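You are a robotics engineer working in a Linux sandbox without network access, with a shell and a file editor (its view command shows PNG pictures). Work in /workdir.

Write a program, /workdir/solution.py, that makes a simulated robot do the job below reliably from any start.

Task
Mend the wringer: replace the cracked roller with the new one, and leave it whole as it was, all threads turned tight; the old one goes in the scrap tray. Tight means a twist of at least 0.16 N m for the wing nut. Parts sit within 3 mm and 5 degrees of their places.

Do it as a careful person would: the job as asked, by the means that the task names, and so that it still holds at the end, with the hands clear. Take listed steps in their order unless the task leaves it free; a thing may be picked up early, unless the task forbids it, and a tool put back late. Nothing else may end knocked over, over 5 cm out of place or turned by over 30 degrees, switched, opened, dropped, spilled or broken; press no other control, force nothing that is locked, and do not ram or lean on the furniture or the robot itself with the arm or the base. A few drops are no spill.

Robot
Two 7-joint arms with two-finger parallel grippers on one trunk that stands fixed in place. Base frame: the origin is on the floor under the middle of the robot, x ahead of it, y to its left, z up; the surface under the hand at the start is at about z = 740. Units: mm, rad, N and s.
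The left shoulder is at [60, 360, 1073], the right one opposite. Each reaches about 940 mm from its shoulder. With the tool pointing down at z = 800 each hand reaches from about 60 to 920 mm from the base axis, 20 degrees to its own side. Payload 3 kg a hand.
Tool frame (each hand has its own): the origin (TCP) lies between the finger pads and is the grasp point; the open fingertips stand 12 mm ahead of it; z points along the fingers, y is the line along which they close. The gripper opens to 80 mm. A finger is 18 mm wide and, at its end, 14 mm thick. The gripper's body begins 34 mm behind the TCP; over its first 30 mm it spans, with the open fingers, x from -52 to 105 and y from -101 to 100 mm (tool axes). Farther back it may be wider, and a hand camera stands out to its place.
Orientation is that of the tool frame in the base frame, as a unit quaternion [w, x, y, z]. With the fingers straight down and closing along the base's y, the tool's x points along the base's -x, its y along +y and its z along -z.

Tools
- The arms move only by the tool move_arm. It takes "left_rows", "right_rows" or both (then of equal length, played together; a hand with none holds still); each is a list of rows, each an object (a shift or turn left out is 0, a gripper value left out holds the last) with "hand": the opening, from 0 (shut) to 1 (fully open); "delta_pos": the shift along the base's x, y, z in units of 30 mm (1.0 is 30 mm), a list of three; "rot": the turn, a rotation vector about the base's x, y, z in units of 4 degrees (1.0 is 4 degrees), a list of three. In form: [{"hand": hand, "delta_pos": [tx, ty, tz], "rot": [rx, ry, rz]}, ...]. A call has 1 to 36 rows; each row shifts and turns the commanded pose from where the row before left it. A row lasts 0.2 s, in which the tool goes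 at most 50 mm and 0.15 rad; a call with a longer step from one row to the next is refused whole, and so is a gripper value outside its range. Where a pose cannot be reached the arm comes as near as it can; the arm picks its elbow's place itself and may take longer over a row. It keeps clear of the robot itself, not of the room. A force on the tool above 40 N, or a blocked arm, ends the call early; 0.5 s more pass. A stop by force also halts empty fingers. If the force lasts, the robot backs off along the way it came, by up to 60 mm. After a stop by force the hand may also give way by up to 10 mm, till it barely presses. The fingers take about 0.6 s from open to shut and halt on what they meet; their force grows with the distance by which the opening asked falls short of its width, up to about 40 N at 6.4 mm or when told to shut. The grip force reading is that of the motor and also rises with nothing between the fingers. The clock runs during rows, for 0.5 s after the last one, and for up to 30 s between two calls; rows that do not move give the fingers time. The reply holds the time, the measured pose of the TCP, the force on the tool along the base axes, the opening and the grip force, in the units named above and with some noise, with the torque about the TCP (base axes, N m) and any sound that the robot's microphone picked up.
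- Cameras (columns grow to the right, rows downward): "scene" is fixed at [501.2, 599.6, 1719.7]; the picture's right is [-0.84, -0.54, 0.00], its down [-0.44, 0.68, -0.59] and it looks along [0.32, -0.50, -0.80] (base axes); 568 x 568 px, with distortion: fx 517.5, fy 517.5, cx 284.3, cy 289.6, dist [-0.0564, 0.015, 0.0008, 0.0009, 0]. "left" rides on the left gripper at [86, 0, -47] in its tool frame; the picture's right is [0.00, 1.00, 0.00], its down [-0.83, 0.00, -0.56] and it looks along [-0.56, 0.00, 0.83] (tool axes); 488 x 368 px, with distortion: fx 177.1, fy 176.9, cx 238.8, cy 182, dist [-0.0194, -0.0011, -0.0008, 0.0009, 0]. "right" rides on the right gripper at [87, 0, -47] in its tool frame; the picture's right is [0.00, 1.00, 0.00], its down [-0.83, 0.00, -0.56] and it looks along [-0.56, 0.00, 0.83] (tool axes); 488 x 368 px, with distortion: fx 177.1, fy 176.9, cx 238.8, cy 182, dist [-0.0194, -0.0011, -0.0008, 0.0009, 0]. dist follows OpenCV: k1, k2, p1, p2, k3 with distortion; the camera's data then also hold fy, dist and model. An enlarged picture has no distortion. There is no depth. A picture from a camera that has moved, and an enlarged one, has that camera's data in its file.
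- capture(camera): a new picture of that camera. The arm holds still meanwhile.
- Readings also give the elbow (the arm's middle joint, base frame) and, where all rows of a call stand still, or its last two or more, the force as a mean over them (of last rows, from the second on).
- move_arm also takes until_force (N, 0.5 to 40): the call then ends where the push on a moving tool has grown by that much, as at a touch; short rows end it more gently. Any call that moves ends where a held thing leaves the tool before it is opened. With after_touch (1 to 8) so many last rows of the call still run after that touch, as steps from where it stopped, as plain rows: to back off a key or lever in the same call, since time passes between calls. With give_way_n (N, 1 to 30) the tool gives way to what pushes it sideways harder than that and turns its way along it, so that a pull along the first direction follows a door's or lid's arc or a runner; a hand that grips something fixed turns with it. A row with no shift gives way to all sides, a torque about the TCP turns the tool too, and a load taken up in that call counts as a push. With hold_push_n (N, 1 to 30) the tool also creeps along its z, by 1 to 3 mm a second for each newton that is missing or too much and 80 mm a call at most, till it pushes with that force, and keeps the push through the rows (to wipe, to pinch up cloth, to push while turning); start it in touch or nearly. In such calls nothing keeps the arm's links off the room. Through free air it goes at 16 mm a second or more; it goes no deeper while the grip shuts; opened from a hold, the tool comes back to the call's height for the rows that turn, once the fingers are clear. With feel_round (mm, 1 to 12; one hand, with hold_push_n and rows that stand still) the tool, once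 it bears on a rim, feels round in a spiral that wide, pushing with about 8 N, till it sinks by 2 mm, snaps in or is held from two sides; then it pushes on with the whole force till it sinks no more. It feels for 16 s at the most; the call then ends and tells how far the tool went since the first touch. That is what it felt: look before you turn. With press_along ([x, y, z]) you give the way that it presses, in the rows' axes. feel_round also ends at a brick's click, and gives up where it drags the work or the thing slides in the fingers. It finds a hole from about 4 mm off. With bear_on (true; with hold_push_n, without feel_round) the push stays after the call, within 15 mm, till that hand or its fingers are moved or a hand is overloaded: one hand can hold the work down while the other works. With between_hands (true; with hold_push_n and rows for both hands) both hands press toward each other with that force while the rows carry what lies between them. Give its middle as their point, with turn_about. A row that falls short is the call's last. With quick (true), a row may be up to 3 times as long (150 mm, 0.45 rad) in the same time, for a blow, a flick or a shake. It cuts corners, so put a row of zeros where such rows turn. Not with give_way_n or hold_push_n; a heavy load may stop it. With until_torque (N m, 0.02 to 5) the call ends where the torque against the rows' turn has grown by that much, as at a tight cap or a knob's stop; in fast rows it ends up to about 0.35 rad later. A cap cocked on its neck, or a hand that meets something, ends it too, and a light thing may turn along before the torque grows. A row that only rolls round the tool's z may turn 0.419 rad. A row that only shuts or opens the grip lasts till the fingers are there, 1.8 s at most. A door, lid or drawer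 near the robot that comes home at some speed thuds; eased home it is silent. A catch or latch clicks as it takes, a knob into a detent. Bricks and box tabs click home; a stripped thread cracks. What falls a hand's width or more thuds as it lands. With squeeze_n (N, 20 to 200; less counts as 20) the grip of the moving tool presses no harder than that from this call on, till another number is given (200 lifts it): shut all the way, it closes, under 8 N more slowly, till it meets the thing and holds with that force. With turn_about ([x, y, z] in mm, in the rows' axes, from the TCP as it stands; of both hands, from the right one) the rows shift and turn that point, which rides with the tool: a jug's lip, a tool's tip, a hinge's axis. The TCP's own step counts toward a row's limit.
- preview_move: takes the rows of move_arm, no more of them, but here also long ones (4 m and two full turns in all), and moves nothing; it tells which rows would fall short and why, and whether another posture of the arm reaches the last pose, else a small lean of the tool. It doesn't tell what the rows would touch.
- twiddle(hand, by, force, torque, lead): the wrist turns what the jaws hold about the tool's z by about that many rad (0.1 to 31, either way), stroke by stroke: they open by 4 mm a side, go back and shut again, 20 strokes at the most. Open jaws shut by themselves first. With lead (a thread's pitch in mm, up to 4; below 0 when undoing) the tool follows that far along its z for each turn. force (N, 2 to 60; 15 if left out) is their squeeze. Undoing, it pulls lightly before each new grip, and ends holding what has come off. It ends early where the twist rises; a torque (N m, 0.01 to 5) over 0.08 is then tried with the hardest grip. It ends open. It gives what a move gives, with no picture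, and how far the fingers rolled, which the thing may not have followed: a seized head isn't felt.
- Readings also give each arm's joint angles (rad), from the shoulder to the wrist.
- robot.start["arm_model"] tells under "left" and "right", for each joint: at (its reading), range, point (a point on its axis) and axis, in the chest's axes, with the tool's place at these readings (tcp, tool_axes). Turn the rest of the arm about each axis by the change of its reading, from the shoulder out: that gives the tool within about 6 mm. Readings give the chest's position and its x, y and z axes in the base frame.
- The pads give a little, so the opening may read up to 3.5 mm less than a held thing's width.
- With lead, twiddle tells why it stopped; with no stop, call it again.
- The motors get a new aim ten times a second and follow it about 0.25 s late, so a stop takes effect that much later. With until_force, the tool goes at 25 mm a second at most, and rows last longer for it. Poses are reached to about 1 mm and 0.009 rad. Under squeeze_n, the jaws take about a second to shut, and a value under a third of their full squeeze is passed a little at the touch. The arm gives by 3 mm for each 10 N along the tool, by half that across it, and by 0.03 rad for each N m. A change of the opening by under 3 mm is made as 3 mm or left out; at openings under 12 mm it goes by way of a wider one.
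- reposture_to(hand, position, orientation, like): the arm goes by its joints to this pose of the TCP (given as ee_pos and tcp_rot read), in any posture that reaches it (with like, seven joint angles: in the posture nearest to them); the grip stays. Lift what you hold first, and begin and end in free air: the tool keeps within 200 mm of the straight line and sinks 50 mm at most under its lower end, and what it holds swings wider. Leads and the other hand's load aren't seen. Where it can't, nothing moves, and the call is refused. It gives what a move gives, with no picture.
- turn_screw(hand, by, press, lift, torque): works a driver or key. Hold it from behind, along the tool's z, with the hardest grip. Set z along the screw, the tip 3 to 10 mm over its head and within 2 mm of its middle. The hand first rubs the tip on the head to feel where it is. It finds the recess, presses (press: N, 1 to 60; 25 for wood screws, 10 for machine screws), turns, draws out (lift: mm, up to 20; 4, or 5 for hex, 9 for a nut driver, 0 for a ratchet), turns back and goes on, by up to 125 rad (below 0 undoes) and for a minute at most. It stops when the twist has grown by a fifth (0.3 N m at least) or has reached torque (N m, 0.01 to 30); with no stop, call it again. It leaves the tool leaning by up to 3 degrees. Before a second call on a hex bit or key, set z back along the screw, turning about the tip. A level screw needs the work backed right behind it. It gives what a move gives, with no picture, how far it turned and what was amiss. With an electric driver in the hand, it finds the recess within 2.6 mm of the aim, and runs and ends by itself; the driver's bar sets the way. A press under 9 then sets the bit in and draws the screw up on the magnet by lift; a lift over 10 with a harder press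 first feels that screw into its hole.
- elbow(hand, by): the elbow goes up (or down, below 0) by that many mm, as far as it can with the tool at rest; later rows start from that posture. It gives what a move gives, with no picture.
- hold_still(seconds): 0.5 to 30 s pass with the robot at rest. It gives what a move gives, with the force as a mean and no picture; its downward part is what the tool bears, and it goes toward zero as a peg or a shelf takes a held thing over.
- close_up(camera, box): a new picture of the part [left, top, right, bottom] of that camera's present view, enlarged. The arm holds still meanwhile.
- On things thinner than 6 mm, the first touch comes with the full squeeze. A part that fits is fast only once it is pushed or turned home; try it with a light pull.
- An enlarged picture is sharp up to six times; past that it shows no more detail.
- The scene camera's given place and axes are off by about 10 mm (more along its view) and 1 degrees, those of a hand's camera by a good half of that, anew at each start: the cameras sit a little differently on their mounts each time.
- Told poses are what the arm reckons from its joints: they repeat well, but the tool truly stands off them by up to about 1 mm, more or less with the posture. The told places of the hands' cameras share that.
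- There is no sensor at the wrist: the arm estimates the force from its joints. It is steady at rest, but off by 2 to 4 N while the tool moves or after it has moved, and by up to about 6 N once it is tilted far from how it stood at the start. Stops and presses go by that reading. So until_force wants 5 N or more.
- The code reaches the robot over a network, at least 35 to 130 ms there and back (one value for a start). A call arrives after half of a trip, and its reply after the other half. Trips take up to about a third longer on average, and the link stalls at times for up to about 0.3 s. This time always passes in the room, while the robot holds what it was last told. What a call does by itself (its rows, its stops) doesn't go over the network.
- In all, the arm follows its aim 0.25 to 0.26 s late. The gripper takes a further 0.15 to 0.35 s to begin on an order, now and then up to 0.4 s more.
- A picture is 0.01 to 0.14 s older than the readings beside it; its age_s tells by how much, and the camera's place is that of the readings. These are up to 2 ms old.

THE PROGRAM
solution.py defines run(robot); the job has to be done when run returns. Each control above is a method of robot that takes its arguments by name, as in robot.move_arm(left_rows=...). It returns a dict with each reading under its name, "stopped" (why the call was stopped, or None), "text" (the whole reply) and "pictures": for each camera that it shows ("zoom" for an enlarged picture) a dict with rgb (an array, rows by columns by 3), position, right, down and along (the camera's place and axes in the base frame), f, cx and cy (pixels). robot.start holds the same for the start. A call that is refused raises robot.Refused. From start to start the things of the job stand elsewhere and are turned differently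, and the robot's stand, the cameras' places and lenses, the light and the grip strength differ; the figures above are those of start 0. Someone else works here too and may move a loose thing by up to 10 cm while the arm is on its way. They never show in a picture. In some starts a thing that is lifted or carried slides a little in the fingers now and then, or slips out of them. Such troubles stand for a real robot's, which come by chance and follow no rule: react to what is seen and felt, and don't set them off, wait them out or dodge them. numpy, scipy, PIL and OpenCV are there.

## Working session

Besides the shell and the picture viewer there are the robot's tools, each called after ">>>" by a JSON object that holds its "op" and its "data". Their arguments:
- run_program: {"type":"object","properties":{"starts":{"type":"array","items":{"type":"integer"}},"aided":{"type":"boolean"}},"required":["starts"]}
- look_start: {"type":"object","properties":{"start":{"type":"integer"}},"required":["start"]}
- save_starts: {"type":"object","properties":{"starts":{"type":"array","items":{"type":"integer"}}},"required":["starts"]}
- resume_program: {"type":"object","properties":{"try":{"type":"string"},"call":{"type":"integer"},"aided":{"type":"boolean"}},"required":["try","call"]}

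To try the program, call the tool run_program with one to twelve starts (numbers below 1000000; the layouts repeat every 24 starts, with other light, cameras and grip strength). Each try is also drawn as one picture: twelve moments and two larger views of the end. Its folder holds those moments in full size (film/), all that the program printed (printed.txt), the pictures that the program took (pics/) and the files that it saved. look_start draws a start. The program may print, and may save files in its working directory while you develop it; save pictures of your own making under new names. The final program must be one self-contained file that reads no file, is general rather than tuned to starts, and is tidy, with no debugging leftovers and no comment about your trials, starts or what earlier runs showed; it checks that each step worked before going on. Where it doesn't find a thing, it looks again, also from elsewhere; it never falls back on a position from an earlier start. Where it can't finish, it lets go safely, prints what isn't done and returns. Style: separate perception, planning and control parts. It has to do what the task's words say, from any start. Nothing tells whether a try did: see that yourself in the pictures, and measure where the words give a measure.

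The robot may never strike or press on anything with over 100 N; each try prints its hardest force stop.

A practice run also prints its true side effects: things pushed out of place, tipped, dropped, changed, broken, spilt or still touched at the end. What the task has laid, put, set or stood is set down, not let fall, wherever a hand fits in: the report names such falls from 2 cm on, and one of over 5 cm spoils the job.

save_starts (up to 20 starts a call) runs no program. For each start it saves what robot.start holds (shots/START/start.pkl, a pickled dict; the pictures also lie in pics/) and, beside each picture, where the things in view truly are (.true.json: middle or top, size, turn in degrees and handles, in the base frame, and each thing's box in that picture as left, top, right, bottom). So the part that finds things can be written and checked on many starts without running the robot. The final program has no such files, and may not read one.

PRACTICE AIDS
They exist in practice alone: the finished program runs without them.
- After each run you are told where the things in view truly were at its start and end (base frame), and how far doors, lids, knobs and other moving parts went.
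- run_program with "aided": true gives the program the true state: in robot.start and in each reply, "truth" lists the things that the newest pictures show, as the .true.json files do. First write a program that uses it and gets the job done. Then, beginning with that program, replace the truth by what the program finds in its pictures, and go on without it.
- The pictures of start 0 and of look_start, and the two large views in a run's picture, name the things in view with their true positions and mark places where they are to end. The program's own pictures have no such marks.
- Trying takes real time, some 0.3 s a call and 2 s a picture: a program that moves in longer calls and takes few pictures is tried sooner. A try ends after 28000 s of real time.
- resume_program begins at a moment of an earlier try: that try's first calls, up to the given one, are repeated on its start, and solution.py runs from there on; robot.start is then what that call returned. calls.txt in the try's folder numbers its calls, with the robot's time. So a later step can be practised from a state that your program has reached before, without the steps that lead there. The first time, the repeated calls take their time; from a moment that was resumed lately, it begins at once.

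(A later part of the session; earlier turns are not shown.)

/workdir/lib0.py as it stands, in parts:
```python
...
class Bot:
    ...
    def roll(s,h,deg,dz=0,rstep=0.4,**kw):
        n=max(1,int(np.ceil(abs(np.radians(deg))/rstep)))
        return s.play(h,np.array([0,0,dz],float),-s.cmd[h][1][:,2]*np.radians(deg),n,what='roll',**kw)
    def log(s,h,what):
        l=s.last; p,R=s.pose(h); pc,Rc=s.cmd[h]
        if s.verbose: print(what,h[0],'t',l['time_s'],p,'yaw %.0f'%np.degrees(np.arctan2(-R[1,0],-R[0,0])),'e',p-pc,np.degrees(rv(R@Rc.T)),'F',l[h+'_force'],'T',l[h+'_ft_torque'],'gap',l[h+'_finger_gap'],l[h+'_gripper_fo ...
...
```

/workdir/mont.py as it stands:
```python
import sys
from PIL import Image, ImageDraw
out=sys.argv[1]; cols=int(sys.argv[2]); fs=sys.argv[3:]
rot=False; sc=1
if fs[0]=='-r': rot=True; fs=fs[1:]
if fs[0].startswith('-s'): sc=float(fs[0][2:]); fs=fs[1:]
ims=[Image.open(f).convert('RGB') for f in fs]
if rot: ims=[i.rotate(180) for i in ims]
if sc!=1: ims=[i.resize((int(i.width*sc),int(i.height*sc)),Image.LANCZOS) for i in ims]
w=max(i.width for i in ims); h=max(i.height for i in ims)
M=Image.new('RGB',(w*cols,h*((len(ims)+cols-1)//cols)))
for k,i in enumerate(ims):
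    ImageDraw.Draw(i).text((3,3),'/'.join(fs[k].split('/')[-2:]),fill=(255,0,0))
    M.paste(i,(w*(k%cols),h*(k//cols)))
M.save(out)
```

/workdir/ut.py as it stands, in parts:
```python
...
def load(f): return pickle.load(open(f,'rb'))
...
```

View /workdir/v/a.png

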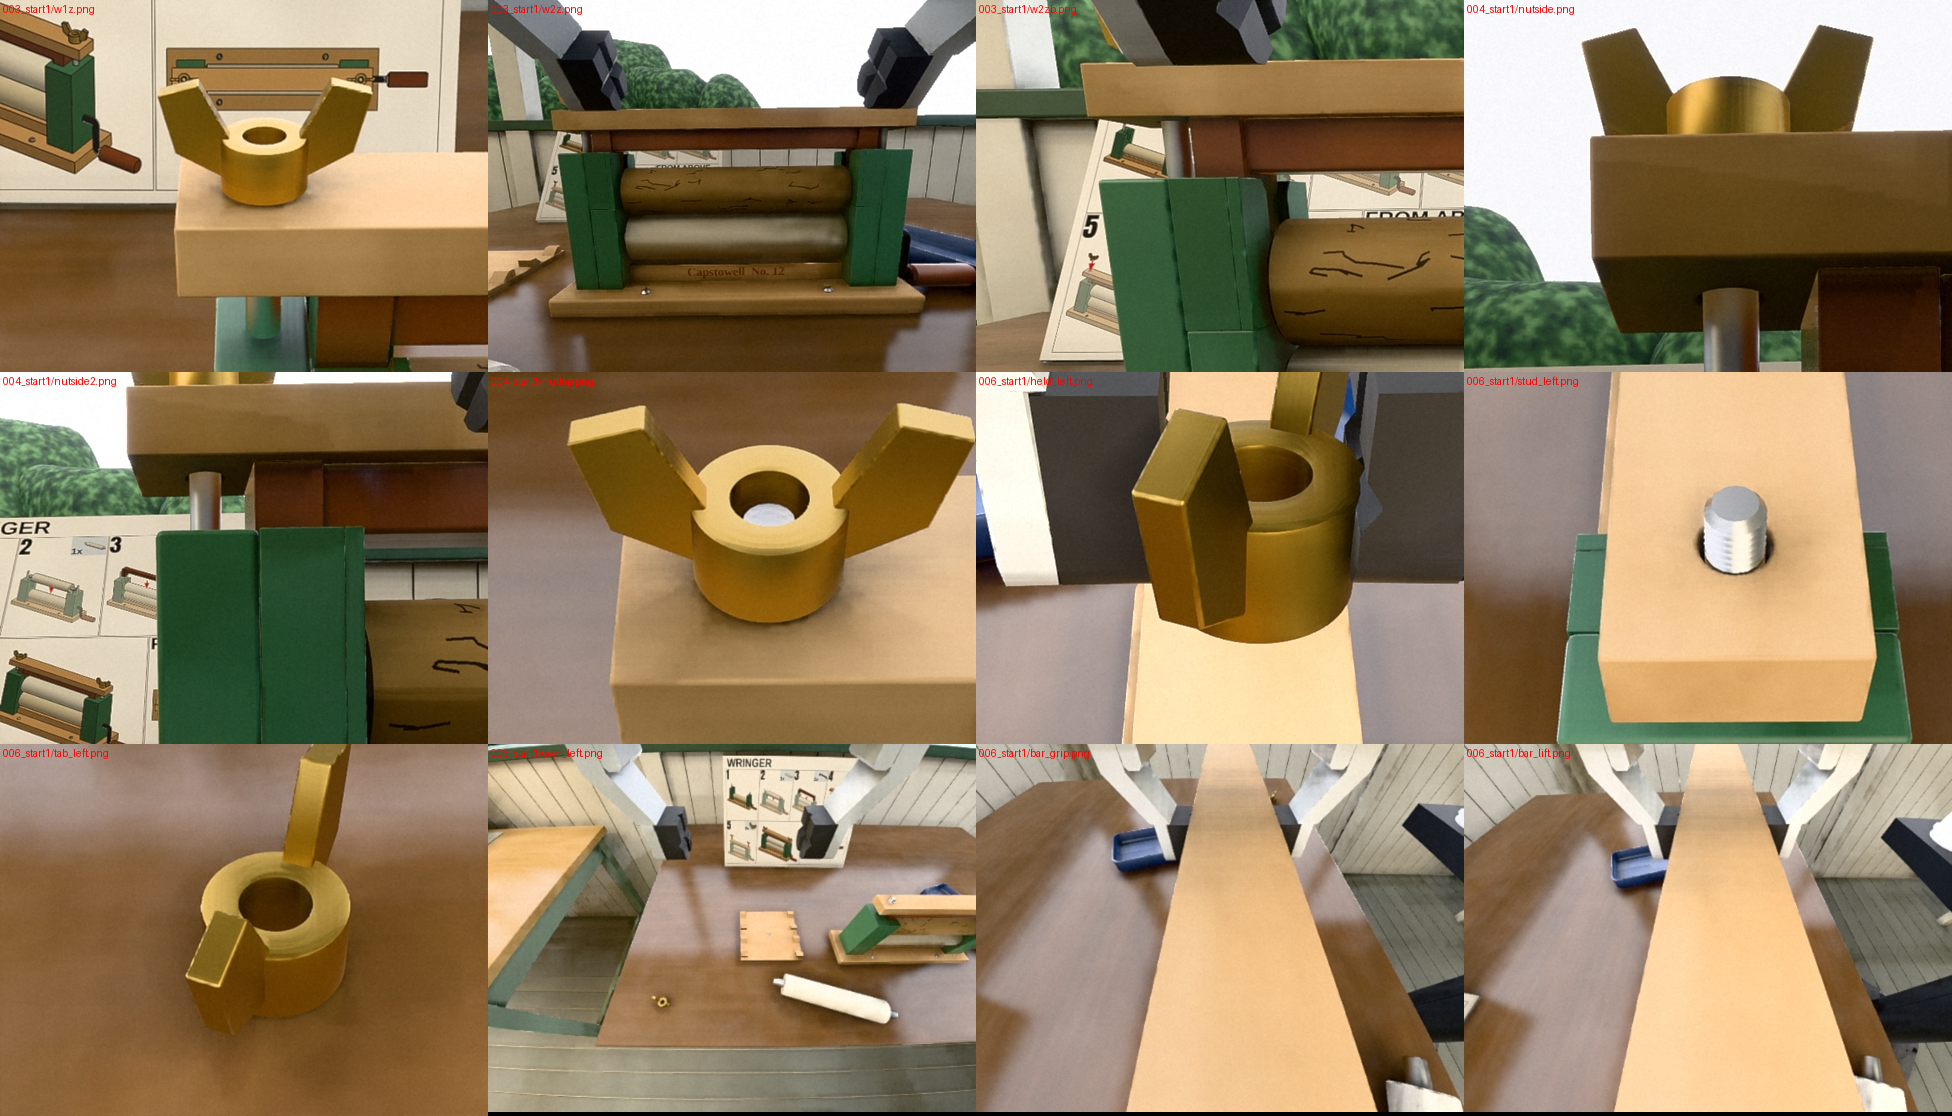

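View /workdir/v/b.png

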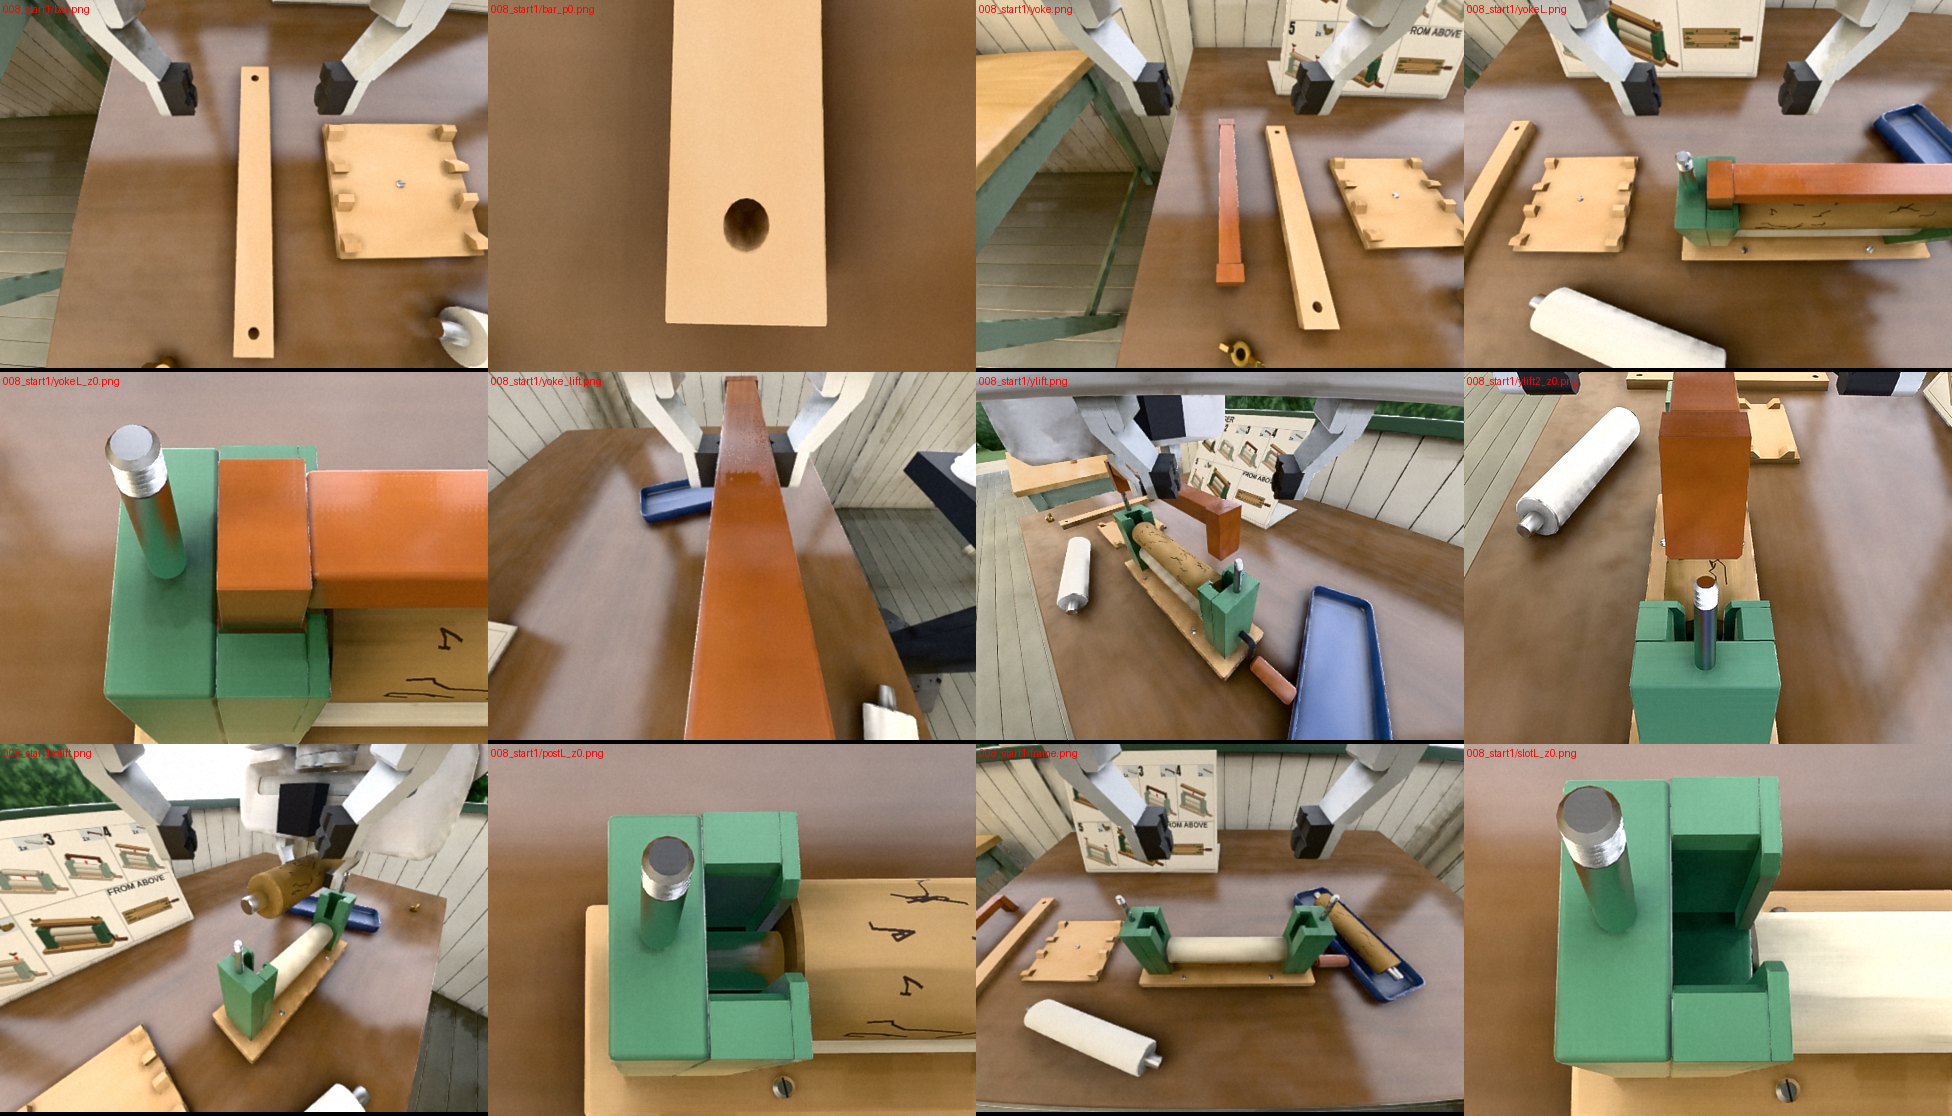

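```bash
mkdir -p /workdir/src && cd /workdir/src && cat > a_geometry.py <<'EOF'
"""Mend a wringer: take it apart, swap the cracked roller for the new one, build it up again.

Lengths are in mm. A pose is a 4 x 4 matrix in the base frame. In a part's own frame x runs
along the part and z points up.
"""
import itertools

import cv2
import numpy as np
from scipy.spatial.transform import Rotation


class Failure(Exception):
    """A step could not be done."""


# ======================================================================================
# Geometry
# ======================================================================================

X, Y, Z = np.eye(3)


def shift(x=0.0, y=0.0, z=0.0):
    matrix = np.eye(4)
    matrix[:3, 3] = x, y, z
    return matrix


def turn(axis, degrees):
    matrix = np.eye(4)
    matrix[:3, :3] = Rotation.from_rotvec(np.radians(degrees) * np.asarray(axis, float)).as_matrix()
    return matrix


def make_pose(position, rotation):
    matrix = shift(*position)
    matrix[:3, :3] = rotation
    return matrix


def from_twist(twist):
    return make_pose(twist[:3], Rotation.from_rotvec(twist[3:]).as_matrix())


def to_twist(pose):
    return np.r_[pose[:3, 3], Rotation.from_matrix(pose[:3, :3]).as_rotvec()]


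def inverse(pose):
    return make_pose(-pose[:3, :3].T @ pose[:3, 3], pose[:3, :3].T)


def transform(pose, points):
    return np.asarray(points, float) @ pose[:3, :3].T + pose[:3, 3]


def place_of(pose):
    return pose[:3, 3].copy()


def heading(pose):
    """Direction of the pose's x axis seen from above, in degrees."""
    return np.degrees(np.arctan2(pose[1, 0], pose[0, 0]))


def raised(pose, height):
    return shift(z=height) @ pose


def wrap(degrees, period=360.0):
    return (degrees + period / 2) % period - period / 2


def unit(vectors):
    return vectors / np.maximum(np.linalg.norm(vectors, axis=-1, keepdims=True), 1e-9)


class Prism:
    """A convex solid: a counter-clockwise polygon drawn out along z, then placed by a pose."""

    def __init__(self, polygon, low, high, pose=np.eye(4)):
        count = len(polygon)
        bottom = transform(pose, np.c_[polygon, np.full(count, low)])
        top = transform(pose, np.c_[polygon, np.full(count, high)])
        up = pose[:3, 2]
        this, after = np.arange(count), np.roll(np.arange(count), -1)
        self.corners = np.r_[bottom, top]
        self.normals = np.r_[unit(np.cross(bottom[after] - bottom, up)), [-up, up]]
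        self.offsets = (self.normals * np.r_[bottom, bottom[:1], top[:1]]).sum(1)
        self.starts = np.r_[bottom, top, bottom[after]]
        self.ends = np.r_[bottom[after], top[after], top[after]]
        self.faces = np.c_[np.tile(this, 3), np.r_[np.full(count, count), np.full(count, count + 1), after]]
        self.sharp = (self.normals[self.faces[:, 0]] * self.normals[self.faces[:, 1]]).sum(1) < 0.8

    def distance(self, points):
        """About how far points lie outside; negative inside."""
        return (points @ self.normals.T - self.offsets).max(-1)

    def edge_points(self, spacing, chosen=slice(None)):
        """Points along the chosen edges, each with the stretch of edge that it stands for."""
        starts, spans = self.starts[chosen], (self.ends - self.starts)[chosen]
        counts = np.ceil(np.linalg.norm(spans, axis=1) / spacing).astype(int)
        edge = np.repeat(np.arange(len(counts)), counts)
        index = np.arange(counts.sum()) - np.repeat(np.cumsum(counts) - counts, counts)
        steps = spans[edge] / counts[edge, None]
        return starts[edge] + steps * (index[:, None] + 0.5), steps

    def outline(self, eye, spacing):
        """Points on the creases and the silhouette that face an eye."""
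        facing = (self.normals @ eye > self.offsets)[self.faces]
        return self.edge_points(spacing, (facing[:, 0] != facing[:, 1]) | (self.sharp & facing[:, 0]))

    def hides(self, eye, points):
        """Which points lie behind this solid, seen from the eye."""
        rate = (points - eye) @ self.normals.T
        rate[np.abs(rate) < 1e-9] = 1e-9
        crossing = (self.offsets - 0.15 - self.normals @ eye) / rate
        enter = np.where(rate < 0, crossing, 0).max(1)
        leave = np.where(rate > 0, crossing, 1).min(1)
        return enter < leave


def box(xs, ys, zs):
    (x0, x1), (y0, y1) = sorted(xs), sorted(ys)
    return Prism([(x0, y0), (x1, y0), (x1, y1), (x0, y1)], *zs)


def cylinder(radius, span, pose=np.eye(4)):
    angles = np.linspace(0, 2 * np.pi, 32, endpoint=False)
    return Prism(radius * np.c_[np.cos(angles), np.sin(angles)], *span, pose)


class Thing:
    """Some solids that move together, and where they are."""

    def __init__(self, solids, pose):
        self.solids = solids
        self.pose = pose

    def corners(self):
        return transform(self.pose, np.concatenate([solid.corners for solid in self.solids]))

    def distance(self, points):
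        local = transform(inverse(self.pose), points)
        return np.min([solid.distance(local) for solid in self.solids], axis=0)

    def hides(self, eye, points):
        to_local = inverse(self.pose)
        eye, points = transform(to_local, eye), transform(to_local, points)
        return np.any([solid.hides(eye, points) for solid in self.solids], axis=0)

    def outline(self, eye, spacing):
        """Edge points in the thing's own frame, without the seams between its solids."""
        eye = transform(inverse(self.pose), eye)
        found = []
        for solid in self.solids:
            points, steps = solid.outline(eye, spacing)
            free = np.ones(len(points), bool)
            for other in self.solids:
                if other is not solid:
                    free &= other.distance(points) > 0.2
            found.append(np.c_[points, steps][free])
        return np.hsplit(np.concatenate(found), 2)
EOF
cat > c_fit.py <<'EOF'


# ======================================================================================
# Perception
# ======================================================================================

class Mount:
    """How a hand's camera truly sits, relative to its told pose."""

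    def __init__(self):
        self.pose = np.eye(4)


class View:
    """A picture as a pinhole image in logarithmic colours, with the hands that stood in it."""

    def __init__(self, picture, mount, blockers=()):
        self.f, self.centre = picture["f"], np.array([picture["cx"], picture["cy"]])
        rgb = picture["rgb"]
        if "dist" in picture:
            told = np.array([[self.f, 0, self.centre[0]], [0, picture["fy"], self.centre[1]], [0, 0, 1]])
            square = told.copy()
            square[1, 1] = self.f
            rgb = cv2.undistort(rgb, told, np.array(picture["dist"], float), None, square)
        self.colours = cv2.GaussianBlur(np.log(rgb.astype(np.float32) + 30), (0, 0), 0.7)
        self.size = np.array(rgb.shape[1::-1])
        self.told = make_pose(picture["position"], np.c_[picture["right"], picture["down"], picture["along"]])
        self.mount = mount
        self.blockers = list(blockers)

    @property
    def pose(self):
        return self.told @ self.mount.pose

    def project(self, points):
        """Pixels of base-frame points, and whether they are inside the picture."""
        local = transform(inverse(self.pose), points)
        pixels = self.centre + self.f * local[..., :2] / np.maximum(local[..., 2:], 1e-3)
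        return pixels, (local[..., 2] > 15) & ((pixels > 3) & (pixels < self.size - 4)).all(-1)

    def sees(self, points, things=()):
        seen = self.project(points)[1]
        for thing in [*self.blockers, *things]:
            if seen.any():
                seen[seen] = ~thing.hides(place_of(self.pose), points[seen])
        return seen

    def sample(self, pixels):
        """Colours at a two-dimensional array of pixels."""
        return cv2.remap(self.colours, np.clip(pixels, -9, 9999).astype(np.float32), None,
                         cv2.INTER_LINEAR, borderMode=cv2.BORDER_REPLICATE)


class Edges:
    """The edges that a thing should show in a view, and the colour steps found across them."""

    STEP = 0.5
    FAINTEST = 0.05

    def __init__(self, view, thing, scenery):
        self.view, self.thing = view, thing
        eye = place_of(view.pose)
        nearest = max(np.linalg.norm(thing.corners() - eye, axis=1).min(), 40)
        points, steps = thing.outline(eye, np.clip(5 * nearest / view.f, 0.8, 6))
        seen = view.sees(transform(thing.pose, points), scenery)
        self.points, self.steps = points[seen], steps[seen]
        self.pixels = self.project(self.points)
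        along = self.project(self.points + self.steps) - self.pixels
        self.lengths = np.minimum(np.linalg.norm(along, axis=1), 10)
        self.normals = unit(along)[:, ::-1] * [1, -1]

    def project(self, points):
        return self.view.project(transform(self.thing.pose, points))[0]

    def profiles(self, reach):
        """Offsets along the normals, and the strength of the colour step at each of them."""
        half = int(np.ceil(reach / self.STEP)) + 3
        offsets = np.arange(-half, half + 1) * self.STEP
        line = self.pixels[:, None] + offsets[:, None] * self.normals[:, None]
        sideways = 1.5 * self.normals[:, None, ::-1] * [1, -1]
        colours = sum(self.view.sample(line + k * sideways) for k in (-1, 0, 1)) / 3
        return offsets[2:-2], np.linalg.norm(colours[:, 4:] - colours[:, :-4], axis=2)

    def match(self, spread):
        """Picks for each point the likeliest step; gives its offset and how clear it is (0 to 1)."""
        offsets, strength = self.profiles(2.5 * spread)
        before, middle, after = strength[:, :-2], strength[:, 1:-1], strength[:, 2:]
        peaks = (middle >= before) & (middle > after) & (middle > self.FAINTEST)
        likelihood = peaks * np.sqrt(middle) * np.exp(-0.5 * (offsets[1:-1] / spread) ** 2)
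        best = np.arange(len(middle)), likelihood.argmax(1)
        bend = np.minimum(before[best] - 2 * middle[best] + after[best], -1e-6)
        found = offsets[1:-1][best[1]] + self.STEP * np.clip(0.5 * (before[best] - after[best]) / bend, -1, 1)
        return found, peaks[best] * np.minimum(middle[best] / 0.2, 1)

    def jacobians(self):
        """How the points move along their normals with a twist of the thing, and of the camera."""
        to_camera = inverse(self.view.pose) @ self.thing.pose
        seen = transform(to_camera, self.points)
        rate = np.c_[self.normals, -(self.normals * seen[:, :2]).sum(1) / seen[:, 2]] * self.view.f / seen[:, 2:]
        local = rate @ to_camera[:3, :3]
        return np.c_[local, np.cross(self.points, local)], -np.c_[rate, np.cross(seen, rate)]


def freedom(mm, degrees):
    """Standard deviations of a pose along and about its own axes."""
    return np.r_[np.broadcast_to(mm, 3), np.radians(np.broadcast_to(degrees, 3))]


def visible_edges(views, things, scenery):
    found = [Edges(view, thing, [*things, *scenery]) for view in views for thing in things]
    return [edges for edges in found if len(edges.points)]


def align(views, things, free, scenery=(), spreads=(5, 4, 3, 2, 1.5, 1.2, 1.2)):
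    """Moves the things and mounts in `free` until the things' edges lie on those in the views.

    `free` maps each to the standard deviations of its present pose; `scenery` only hides.
    """
    slots = {item: slice(6 * k, 6 * k + 6) for k, item in enumerate(free)}
    priors = {item: item.pose for item in free}
    stiffness = 1 / np.concatenate(list(free.values())) ** 2
    for spread in spreads:
        rows, wanted, weights = [], [], []
        for edges in visible_edges(views, things, scenery):
            offsets, clarity = edges.match(spread)
            row = np.zeros((len(offsets), len(stiffness)))
            for item, jacobian in zip((edges.thing, edges.view.mount), edges.jacobians()):
                if item in slots:
                    row[:, slots[item]] = jacobian
            rows.append(row)
            wanted.append(offsets)
            weights.append(clarity * edges.lengths / 8)
        if not rows:
            return
        rows, wanted, weights = map(np.concatenate, (rows, wanted, weights))
        drift = np.concatenate([to_twist(inverse(priors[item]) @ item.pose) for item in free])
        step = np.zeros(len(stiffness))
        for tolerance in spread * np.array([2, 1, 0.6, 0.45, 0.45]):
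            robust = weights / (1 + ((wanted - rows @ step) / tolerance) ** 2) ** 2
            weighted = rows.T * robust
            step = np.linalg.solve(weighted @ rows + np.diag(stiffness), weighted @ wanted - stiffness * drift)
        for item, slot in slots.items():
            item.pose = item.pose @ from_twist(step[slot])


def support(views, things, scenery=()):
    """The share of the things' visible outline that lies on edges in the views."""
    total = matched = 0.0
    for edges in visible_edges(views, things, scenery):
        offsets, clarity = edges.match(1.2)
        total += edges.lengths.sum()
        matched += (edges.lengths * np.sqrt(clarity) * (np.abs(offsets) < 1.3)).sum()
    return matched / max(total, 150)
EOF
cd /workdir && python3 -c "
import pickle
p=pickle.load(open('runs/008_start1/yokeL.pkl','rb'))
print({k:(v if k!='rgb' else v.shape) for k,v in p[0].items()}); print(p[1]['truth'])
p=pickle.load(open('runs/008_start1/yokeL_z0.pkl','rb'))
print({k:(v if k!='rgb' else v.shape) for k,v in p[0].items()})
d=pickle.load(open('shots/1/start.pkl','rb')); print(d.keys()); print(d['arm_model']['left'])
"
```

```text
{'position': array([ 667.6,  113.7, 1003.8]), 'right': array([-0.004 ,  1.    ,  0.0023]), 'down': array([0.9109, 0.0027, 0.4124]), 'along': array([ 0.4124,  0.0036, -0.9109]), 'f': 177.1, 'cx': 238.8, 'cy': 182.0, 'fy': 176.9, 'dist': array([-0.0194, -0.0011, -0.0008,  0.0009,  0.    ]), 'model': 'radial', 'age_s': 0.095, 'rgb': (368, 488, 3)}
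[{'name': 'new roller', 'centre': [595.0, 209.0, 762.0], 'size': [244.0, 44.0, 44.0], 'yaw': 73.0, 'tilt': 0, 'foot_top_z': [740.0, 784.0]}, {'name': 'bearing yoke', 'centre': [719.0, 0.0, 875.0], 'size': [246.0, 26.0, 46.0], 'yaw': -90.0, 'tilt': 0, 'foot_top_z': [852.0, 898.0]}, {'name': 'pressure bar', 'centre': [760.0, 479.0, 748.0], 'size': [304.0, 34.0, 16.0], 'yaw': -1.0, 'tilt': 0, 'foot_top_z': [740.0, 756.0]}, {'name': 'wing nut', 'centre': [590.0, 560.0, 751.0], 'size': [42.0, 18.0, 22.0], 'yaw': -112.0, 'tilt': 0, 'foot_top_z': [740.0, 762.0]}, {'name': 'wing nut', 'centre': [589.0, -481.0, 751.0], 'size': [42.0, 18.0, 22.0], 'yaw': -112.0, 'tilt': 0, 'foot_top_z': [740.0, 762.0]}, {'name': 'cracked roller', 'centre': [720.0, 0.0, 844.0], 'size': [244.0, 44.0, 44.0], 'yaw': -90.0, 'tilt': 1, 'foot_top_z': [822.0, 866.0]}, {'name': 'scrap', 'top': [790.0, -268.0, 744.0], 'size': [284.0, 94.0], 'yaw': 19.0}, {'name': 'wringer crank', 'centre': [720.0, -18.0, 797.0], 'handles': [[720.0, -200.0, 756.0]], 'moves': 'turns', 'axis': [0.0, -1.0, 0.0], 'pivot': [720.0, 0.0, 800.0], 'now': -0.0, 'shut_open': [0.0, 360.0]}, {'name': 'leaflet', 'centre': [1141.0, 234.0, 873.0], 'size': [420.0, 193.0, 265.0], 'yaw': -91.0, 'tilt': 0, 'foot_top_z': [740.0, 1005.0]}, {'name': 'scrap tray', 'centre': [790.0, -268.0, 752.0], 'size': [290.0, 100.0, 25.0], 'yaw': 19.0, 'tilt': 0, 'foot_top_z': [740.0, 765.0]}]
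{'position': array([ 667.4,  114.1, 1003.6]), 'right': array([-0.0041,  1.    ,  0.0015]), 'down': array([0.9106, 0.0032, 0.4132]), 'along': array([ 0.4132,  0.003 , -0.9106]), 'f': 613.9, 'cx': 247.0, 'cy': 192.9, 'age_s': 0.094, 'rgb': (372, 488, 3)}
dict_keys(['stopped', 'text', 'time_s', 'left_ee_pos', 'left_tcp_rot', 'left_force', 'left_ft_torque', 'left_finger_gap', 'left_gripper_force', 'left_joint angles', 'left_elbow', 'right_ee_pos', 'right_tcp_rot', 'right_force', 'right_ft_torque', 'right_finger_gap', 'right_gripper_force', 'right_joint angles', 'right_elbow', 'chest position', 'chest axes', 'pictures', 'arm_model'])
{'at': [0.27576, -0.10315, 0.09617, 2.01079, 0.01082, 1.23342, 0.36844], 'range': [[-2.86234, 2.86234], [-1.72788, 1.72788], [-2.86234, 2.86234], [0.10472, 3.03687], [-2.86234, 2.86234], [-0.57596, 3.12414], [-3.64774, 2.07694]], 'point': [[60.0, 360.0, 0.0], [60.0, 360.0, 0.0], [28.7, 368.9, 314.3], [105.1, 339.0, 322.8], [468.4, 198.0, 273.6], [468.4, 198.0, 273.6], [550.5, 166.4, 166.6]], 'axis': [[0.0, 0.0, -1.0], [0.2722, 0.9622, 0.0], [0.0991, -0.028, -0.9947], [0.3629, 0.9318, 0.0099], [-0.8805, 0.3394, 0.3308], [0.3596, 0.9331, -0.0003], [0.0, 0.0004, 1.0]], 'slides': [False, False, False, False, False, False, False], 'tcp': [550.5, 166.3, 66.6], 'tool_axes': [[-1.0, -0.0007, 0.0], [-0.0007, 1.0, -0.0004], [0.0, -0.0004, -1.0]]}
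```

```bash
cd /workdir && cat > src/t_collect.py <<'EOF'


import sys, pickle
from PIL import Image
DOWN = np.diag([-1.0, 1, -1, 1])
def tool_pose(l,h):
    w,x,y,z=l[h+'_tcp_rot']; return make_pose(l[h+'_ee_pos'],Rotation.from_quat([x,y,z,w]).as_matrix())
SIDE={'left':1,'right':-1}
def yaw_of(p): return np.degrees(np.arctan2(-p[0,1],p[1,1]))
def azim(h,p): return np.degrees(np.arctan2(p[1,3]-360*SIDE[h],p[0,3]-60))
def twist(h,p): return wrap(SIDE[h]*(yaw_of(p)-azim(h,p))+45)-45
def stretch(h,p):
    d=place_of(p)-207*p[:3,2]-[60,360*SIDE[h],1073]; a=d@p[:3,2]
    return np.hypot(a,np.linalg.norm(d-a*p[:3,2])-88)
class B:
    def __init__(s,r): s.r=r; s.l=dict(r.start); s.n=0
    def go(s,h,t,pace=40):
        p=tool_pose(s.l,h); spin=SIDE[h]*(twist(h,t)-twist(h,p))+azim(h,t)-azim(h,p)
        tilt=to_twist(turn(Z,-spin)@t@inverse(p))[3:]; d=place_of(t)-place_of(p)
        n=int(np.ceil(max(np.linalg.norm(d)/pace,(abs(np.radians(spin))+np.linalg.norm(tilt))/0.13,1)))
        Rs=[turn(Z,spin*k/n)[:3,:3]@Rotation.from_rotvec(tilt*k/n).as_matrix() for k in range(n+1)]
        rows=[{'delta_pos':list(d/n/30),'rot':list(np.degrees(Rotation.from_matrix(b@a.T).as_rotvec())/4)} for a,b in zip(Rs,Rs[1:])]+[{}]
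        while rows:
            s.l=s.r.move_arm(**{h+'_rows':rows[:36]}); rows=rows[36:]
        e=tool_pose(s.l,h)
        print(h,'t',s.l['time_s'],'err',np.round(place_of(e)-place_of(t),1),np.round(np.degrees(to_twist(inverse(t)@e)[3:]),2),'tw %.0f str %.0f'%(twist(h,t),stretch(h,t)),np.round(s.l[h+'_joint angles'],2),s.l['stopped'],'REACH' if 'reach' in s.l['text'] else '')
    def save(s,name,r):
        p=list(r['pictures'].values())[0]
        pickle.dump((p,{k:v for k,v in r.items() if k!='pictures'},{k:v for k,v in s.l.items() if k!='pictures'}),open(name+'.pkl','wb'))
        Image.fromarray(p['rgb']).save(name+'.png'); print(name,p['rgb'].shape,p['f'],p['cx'],p['cy'],p['position'])
def run(robot):
    sys.stdout=open('log.txt','w',buffering=1)
    b=B(robot); st=robot.start
    pickle.dump(st,open('start.pkl','wb'))
    c=[t for t in st['truth'] if t['name']=='pressure bar'][0]['centre']; W=shift(c[0],c[1],740)
    cam={}
    for h in SIDE:
        p=st['pictures'][h]; cam[h]=inverse(tool_pose(st,h))@make_pose(p['position'],np.c_[p['right'],p['down'],p['along']])
    for h in SIDE:
        b.go(h,shift(620,SIDE[h]*290,1130)@turn(Y,10)@DOWN); b.save('survey_'+h,robot.capture(camera=h))
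    for h in SIDE:
        b.go(h,shift(560,SIDE[h]*480,1100)@turn(Y,10)@DOWN); b.save('side_'+h,robot.capture(camera=h))
    for h,s in SIDE.items():
        E=transform(W,[0,s*125,140])
        for k,(yaw,ty,tx) in enumerate([(0,0,0),(0,-25,0),(60,0,0),(-90,0,-20),(-90,-20,15),(-180,0,0),(-180,-20,0),(-90,0,0)]):
            R=turn(Y,ty)@turn(X,s*tx)@turn(Z,s*yaw)@DOWN
            t=shift(*E)@R@shift(z=-150)
            b.go(h,t)
            b.save(f'cal_{h}{k}_full',robot.capture(camera=h))
            box=[[124,60,364,300],[104,70,384,330],[144,100,344,250]][k%3]
            b.save(f'cal_{h}{k}_zoom',robot.close_up(camera=h,box=box))
        b.go(h,shift(560,SIDE[h]*480,1100)@turn(Y,10)@DOWN)
EOF
cat src/a_geometry.py src/t_collect.py > solution.py
```

```text
(no output)
```

>>> {"op": "run_program", "data": {"starts": [25,26,35,39], "aided": true}}

```text
start 25: the program ran to its end; ended at 72 s after 58 calls; force stops 0; side effects: none; picture: runs/013_start25/film.png
truly, at the start (base frame, mm): new roller middle [595.0, 209.0, 762.0], turned 73.0 degrees; bearing yoke middle [720.0, 0.0, 875.0], turned -90.0 degrees; pressure bar middle [720.0, 0.0, 906.0], turned -90.0 degrees; wing nut middle [720.0, 134.0, 926.0], turned -90.0 degrees; wing nut middle [720.0, -134.0, 926.0], turned -90.0 degrees; cracked roller middle [720.0, 0.0, 844.0], turned -90.0 degrees; scrap top [790.0, -268.0, 744.0], turned 19.0 degrees
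truly, at the end (base frame, mm): new roller middle [595.0, 209.0, 762.0], turned 73.0 degrees; bearing yoke middle [720.0, 0.0, 875.0], turned -90.0 degrees; pressure bar middle [720.0, 0.0, 906.0], turned -90.0 degrees; wing nut middle [720.0, 134.0, 926.0], turned -90.0 degrees; wing nut middle [720.0, -134.0, 926.0], turned -90.0 degrees; cracked roller middle [720.0, 0.0, 844.0], turned -90.0 degrees; scrap top [790.0, -268.0, 744.0], turned 19.0 degrees
truly, parts that move: wringer crank turns from 0 (shut) to 360 (open) degrees: 0 at the start, 0 to 0 on the way, 0 at the end

start 26: the program ran to its end; ended at 68 s after 58 calls; force stops 0; side effects: none; picture: runs/013_start26/film.png
truly, at the start (base frame, mm): new roller middle [576.0, 403.0, 762.0], turned -85.0 degrees; bearing yoke middle [770.0, 50.0, 875.0], turned -90.0 degrees; pressure bar middle [770.0, 50.0, 906.0], turned -90.0 degrees; wing nut middle [770.0, 184.0, 926.0], turned -90.0 degrees; wing nut middle [770.0, -84.0, 926.0], turned -90.0 degrees; cracked roller middle [770.0, 50.0, 844.0], turned -90.0 degrees; scrap top [773.0, -282.0, 744.0], turned 5.0 degrees
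truly, at the end (base frame, mm): new roller middle [576.0, 403.0, 762.0], turned -85.0 degrees; bearing yoke middle [770.0, 50.0, 875.0], turned -90.0 degrees; pressure bar middle [770.0, 50.0, 906.0], turned -90.0 degrees; wing nut middle [770.0, 184.0, 926.0], turned -90.0 degrees; wing nut middle [770.0, -84.0, 926.0], turned -90.0 degrees; cracked roller middle [770.0, 50.0, 844.0], turned -90.0 degrees; scrap top [773.0, -282.0, 744.0], turned 5.0 degrees
truly, parts that move: wringer crank turns from 0 (shut) to 360 (open) degrees: 0 at the start, 0 to 0 on the way, 0 at the end

start 35: the program ran to its end; ended at 69 s after 58 calls; force stops 0; side effects: none; picture: runs/013_start35/film.png
truly, at the start (base frame, mm): new roller middle [627.0, 331.0, 762.0], turned 107.0 degrees; bearing yoke middle [720.0, 0.0, 875.0], turned -90.0 degrees; pressure bar middle [720.0, 0.0, 906.0], turned -90.0 degrees; wing nut middle [720.0, 134.0, 926.0], turned -90.0 degrees; wing nut middle [720.0, -134.0, 926.0], turned -90.0 degrees; cracked roller middle [720.0, 0.0, 844.0], turned -90.0 degrees; scrap top [706.0, -369.0, 744.0], turned -2.0 degrees
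truly, at the end (base frame, mm): new roller middle [627.0, 331.0, 762.0], turned 107.0 degrees; bearing yoke middle [720.0, 0.0, 875.0], turned -90.0 degrees; pressure bar middle [720.0, 0.0, 906.0], turned -90.0 degrees; wing nut middle [720.0, 134.0, 926.0], turned -90.0 degrees; wing nut middle [720.0, -134.0, 926.0], turned -90.0 degrees; cracked roller middle [720.0, 0.0, 844.0], turned -90.0 degrees; scrap top [706.0, -369.0, 744.0], turned -2.0 degrees; scrap tray middle [706.0, -369.0, 752.0], turned -2.0 degrees
truly, parts that move: wringer crank turns from 0 (shut) to 360 (open) degrees: 0 at the start, 0 to 0 on the way, 0 at the end

start 39: the program ran to its end; ended at 68 s after 58 calls; force stops 0; side effects: none; picture: runs/013_start39/film.png
truly, at the start (base frame, mm): new roller middle [629.0, 483.0, 762.0], turned 73.0 degrees; bearing yoke middle [720.0, 50.0, 875.0], turned -90.0 degrees; pressure bar middle [720.0, 50.0, 906.0], turned -90.0 degrees; wing nut middle [720.0, 184.0, 926.0], turned -90.0 degrees; wing nut middle [720.0, -84.0, 926.0], turned -90.0 degrees; cracked roller middle [720.0, 50.0, 844.0], turned -90.0 degrees; scrap top [841.0, -309.0, 744.0], turned -17.0 degrees; wringer crank middle [720.0, 32.0, 797.0], turned to 0.0 degrees (shut 0.0, open 360.0)
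truly, at the end (base frame, mm): new roller middle [629.0, 483.0, 762.0], turned 73.0 degrees; bearing yoke middle [720.0, 50.0, 875.0], turned -90.0 degrees; pressure bar middle [720.0, 50.0, 906.0], turned -90.0 degrees; wing nut middle [720.0, 184.0, 926.0], turned -90.0 degrees; wing nut middle [720.0, -84.0, 926.0], turned -90.0 degrees; cracked roller middle [720.0, 50.0, 844.0], turned -90.0 degrees; scrap top [841.0, -309.0, 744.0], turned -17.0 degrees
truly, parts that move: wringer crank turns from 0 (shut) to 360 (open) degrees: 0 at the start, 0 to 0 on the way, 0 at the end
```

```bash
cd /workdir && head -32 runs/013_start26/log.txt | cut -c1-150; grep -c REACH runs/013_*/log.txt; python3 mont.py v/a.png 4 -r runs/013_start26/cal_left{0,1,2,3,4,5,6,7}_full.png runs/013_start26/{survey,side}_{left,right}.png
```

```text
left t 1.4 err [ 0.   0.6 -0.3] [ 0.21 -0.02  0.25] tw 7 str 583 [0.09 0.13 0.03 1.73 0.02 1.46 0.11] None 
survey_left (368, 488, 3) 177.1 238.8 182.0 [ 543.1  291.1 1190.8]
right t 3.3 err [ 0.1  0.  -0.6] [-0.02 -0.02  0.23] tw 7 str 583 [0.1  0.13 0.02 1.73 0.02 1.46 0.12] None 
survey_right (368, 488, 3) 177.1 238.8 182.0 [ 543.6 -290.  1191.8]
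left t 5.4 err [-0.1  0.   0. ] [ 0.13 -0.02 -0.22] tw -13 str 524 [-0.09 -0.02 -0.13  1.99 -0.04  1.35 -0.21] None 
side_left (368, 488, 3) 177.1 238.8 182.0 [ 483.2  480.  1161.1]
right t 7.5 err [-0.5 -0.4 -0.5] [ 0.   -0.02  0.  ] tw -13 str 524 [-0.08 -0.02 -0.14  1.99 -0.04  1.34 -0.21] None 
side_right (368, 488, 3) 177.1 238.8 182.0 [ 482.8 -480.4 1161.6]
left t 10.6 err [-0.1 -0.3 -0.5] [-0.46  0.   -0.11] tw 15 str 666 [ 0.22  0.64  0.06  1.24 -0.04  1.26  0.28] None 
cal_left0_full (368, 488, 3) 177.1 238.8 182.0 [ 683.9  174.3 1076.7]
cal_left0_zoom (372, 488, 3) 269.0 236.1 188.8 [ 683.9  174.5 1076.6]
left t 12.4 err [-0.2 -0.5  0.3] [ 0.14 -0.07  0.09] tw 16 str 517 [ 0.3   0.27 -0.02  2.01 -0.26  0.46  0.49] None 
cal_left1_full (368, 488, 3) 177.1 238.8 182.0 [ 608.2  175.3 1022.3]
cal_left1_zoom (372, 488, 3) 246.5 236.8 159.1 [ 608.2  176.1 1022.6]
left t 15.9 err [ 0.3  0.1 -1.1] [-0.02  0.26 -0.  ] tw 75 str 666 [ 0.32  0.65 -0.1   1.24  0.06  1.26  1.27] None 
cal_left2_full (368, 488, 3) 177.1 238.8 182.0 [ 726.9  100.9 1076.5]
cal_left2_zoom (372, 488, 3) 427.8 231.5 203.0 [ 726.9  100.9 1076.5]
left t 21.5 err [ 0.1 -0.9  1.8] [-0.21 -0.28  0.2 ] tw -79 str 640 [-0.22  0.61  0.44  1.42  0.12  1.11 -1.48] None 
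cal_left3_full (368, 488, 3) 177.1 238.8 182.0 [ 769.6  322.3 1037.3]
cal_left3_zoom (372, 488, 3) 269.0 236.1 188.8 [ 769.6  322.2 1037.2]
left t 23.8 err [ 0.1 -0.4  0. ] [ 0.07 -0.02 -0.24] tw -71 str 579 [ 0.24  0.42  0.18  1.71 -0.59  0.89 -0.77] None 
cal_left4_full (368, 488, 3) 177.1 238.8 182.0 [ 696.6  206.7 1079.4]
cal_left4_zoom (372, 488, 3) 246.5 236.8 159.1 [ 696.7  206.8 1079.3]
left t 28.0 err [-0.5 -0.4  0.2] [-0.    0.23  0.  ] tw -165 str 666 [-0.1   0.7   0.54  1.24 -0.35  1.29 -2.72] None 
cal_left5_full (368, 488, 3) 177.1 238.8 182.0 [ 854.7  175.1 1077.4]
cal_left5_zoom (372, 488, 3) 427.8 231.5 203.0 [ 854.7  175.2 1077.5]
left t 29.7 err [0.3 0.3 0.4] [ 0.15  0.04 -0.21] tw -164 str 545 [-0.21  0.36  0.53  1.88 -0.46  0.66 -2.55] None 
cal_left6_full (368, 488, 3) 177.1 238.8 182.0 [ 782.9  175.7 1095. ]
cal_left6_zoom (372, 488, 3) 269.0 236.1 188.8 [ 783.1  175.7 1094.9]
left t 33.8 err [ 0.  -0.2 -0.3] [0.32 0.   0.08] tw -75 str 666 [ 0.04  0.66  0.31  1.23 -0.2   1.28 -1.22] None 
cal_left7_full (368, 488, 3) 177.1 238.8 182.0 [ 769.8  261.1 1077.1]
cal_left7_zoom (372, 488, 3) 246.5 236.8 159.1 [ 769.8  261.1 1077.1]
runs/013_start25/log.txt:0
runs/013_start26/log.txt:0
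runs/013_start35/log.txt:0
runs/013_start39/log.txt:0
```

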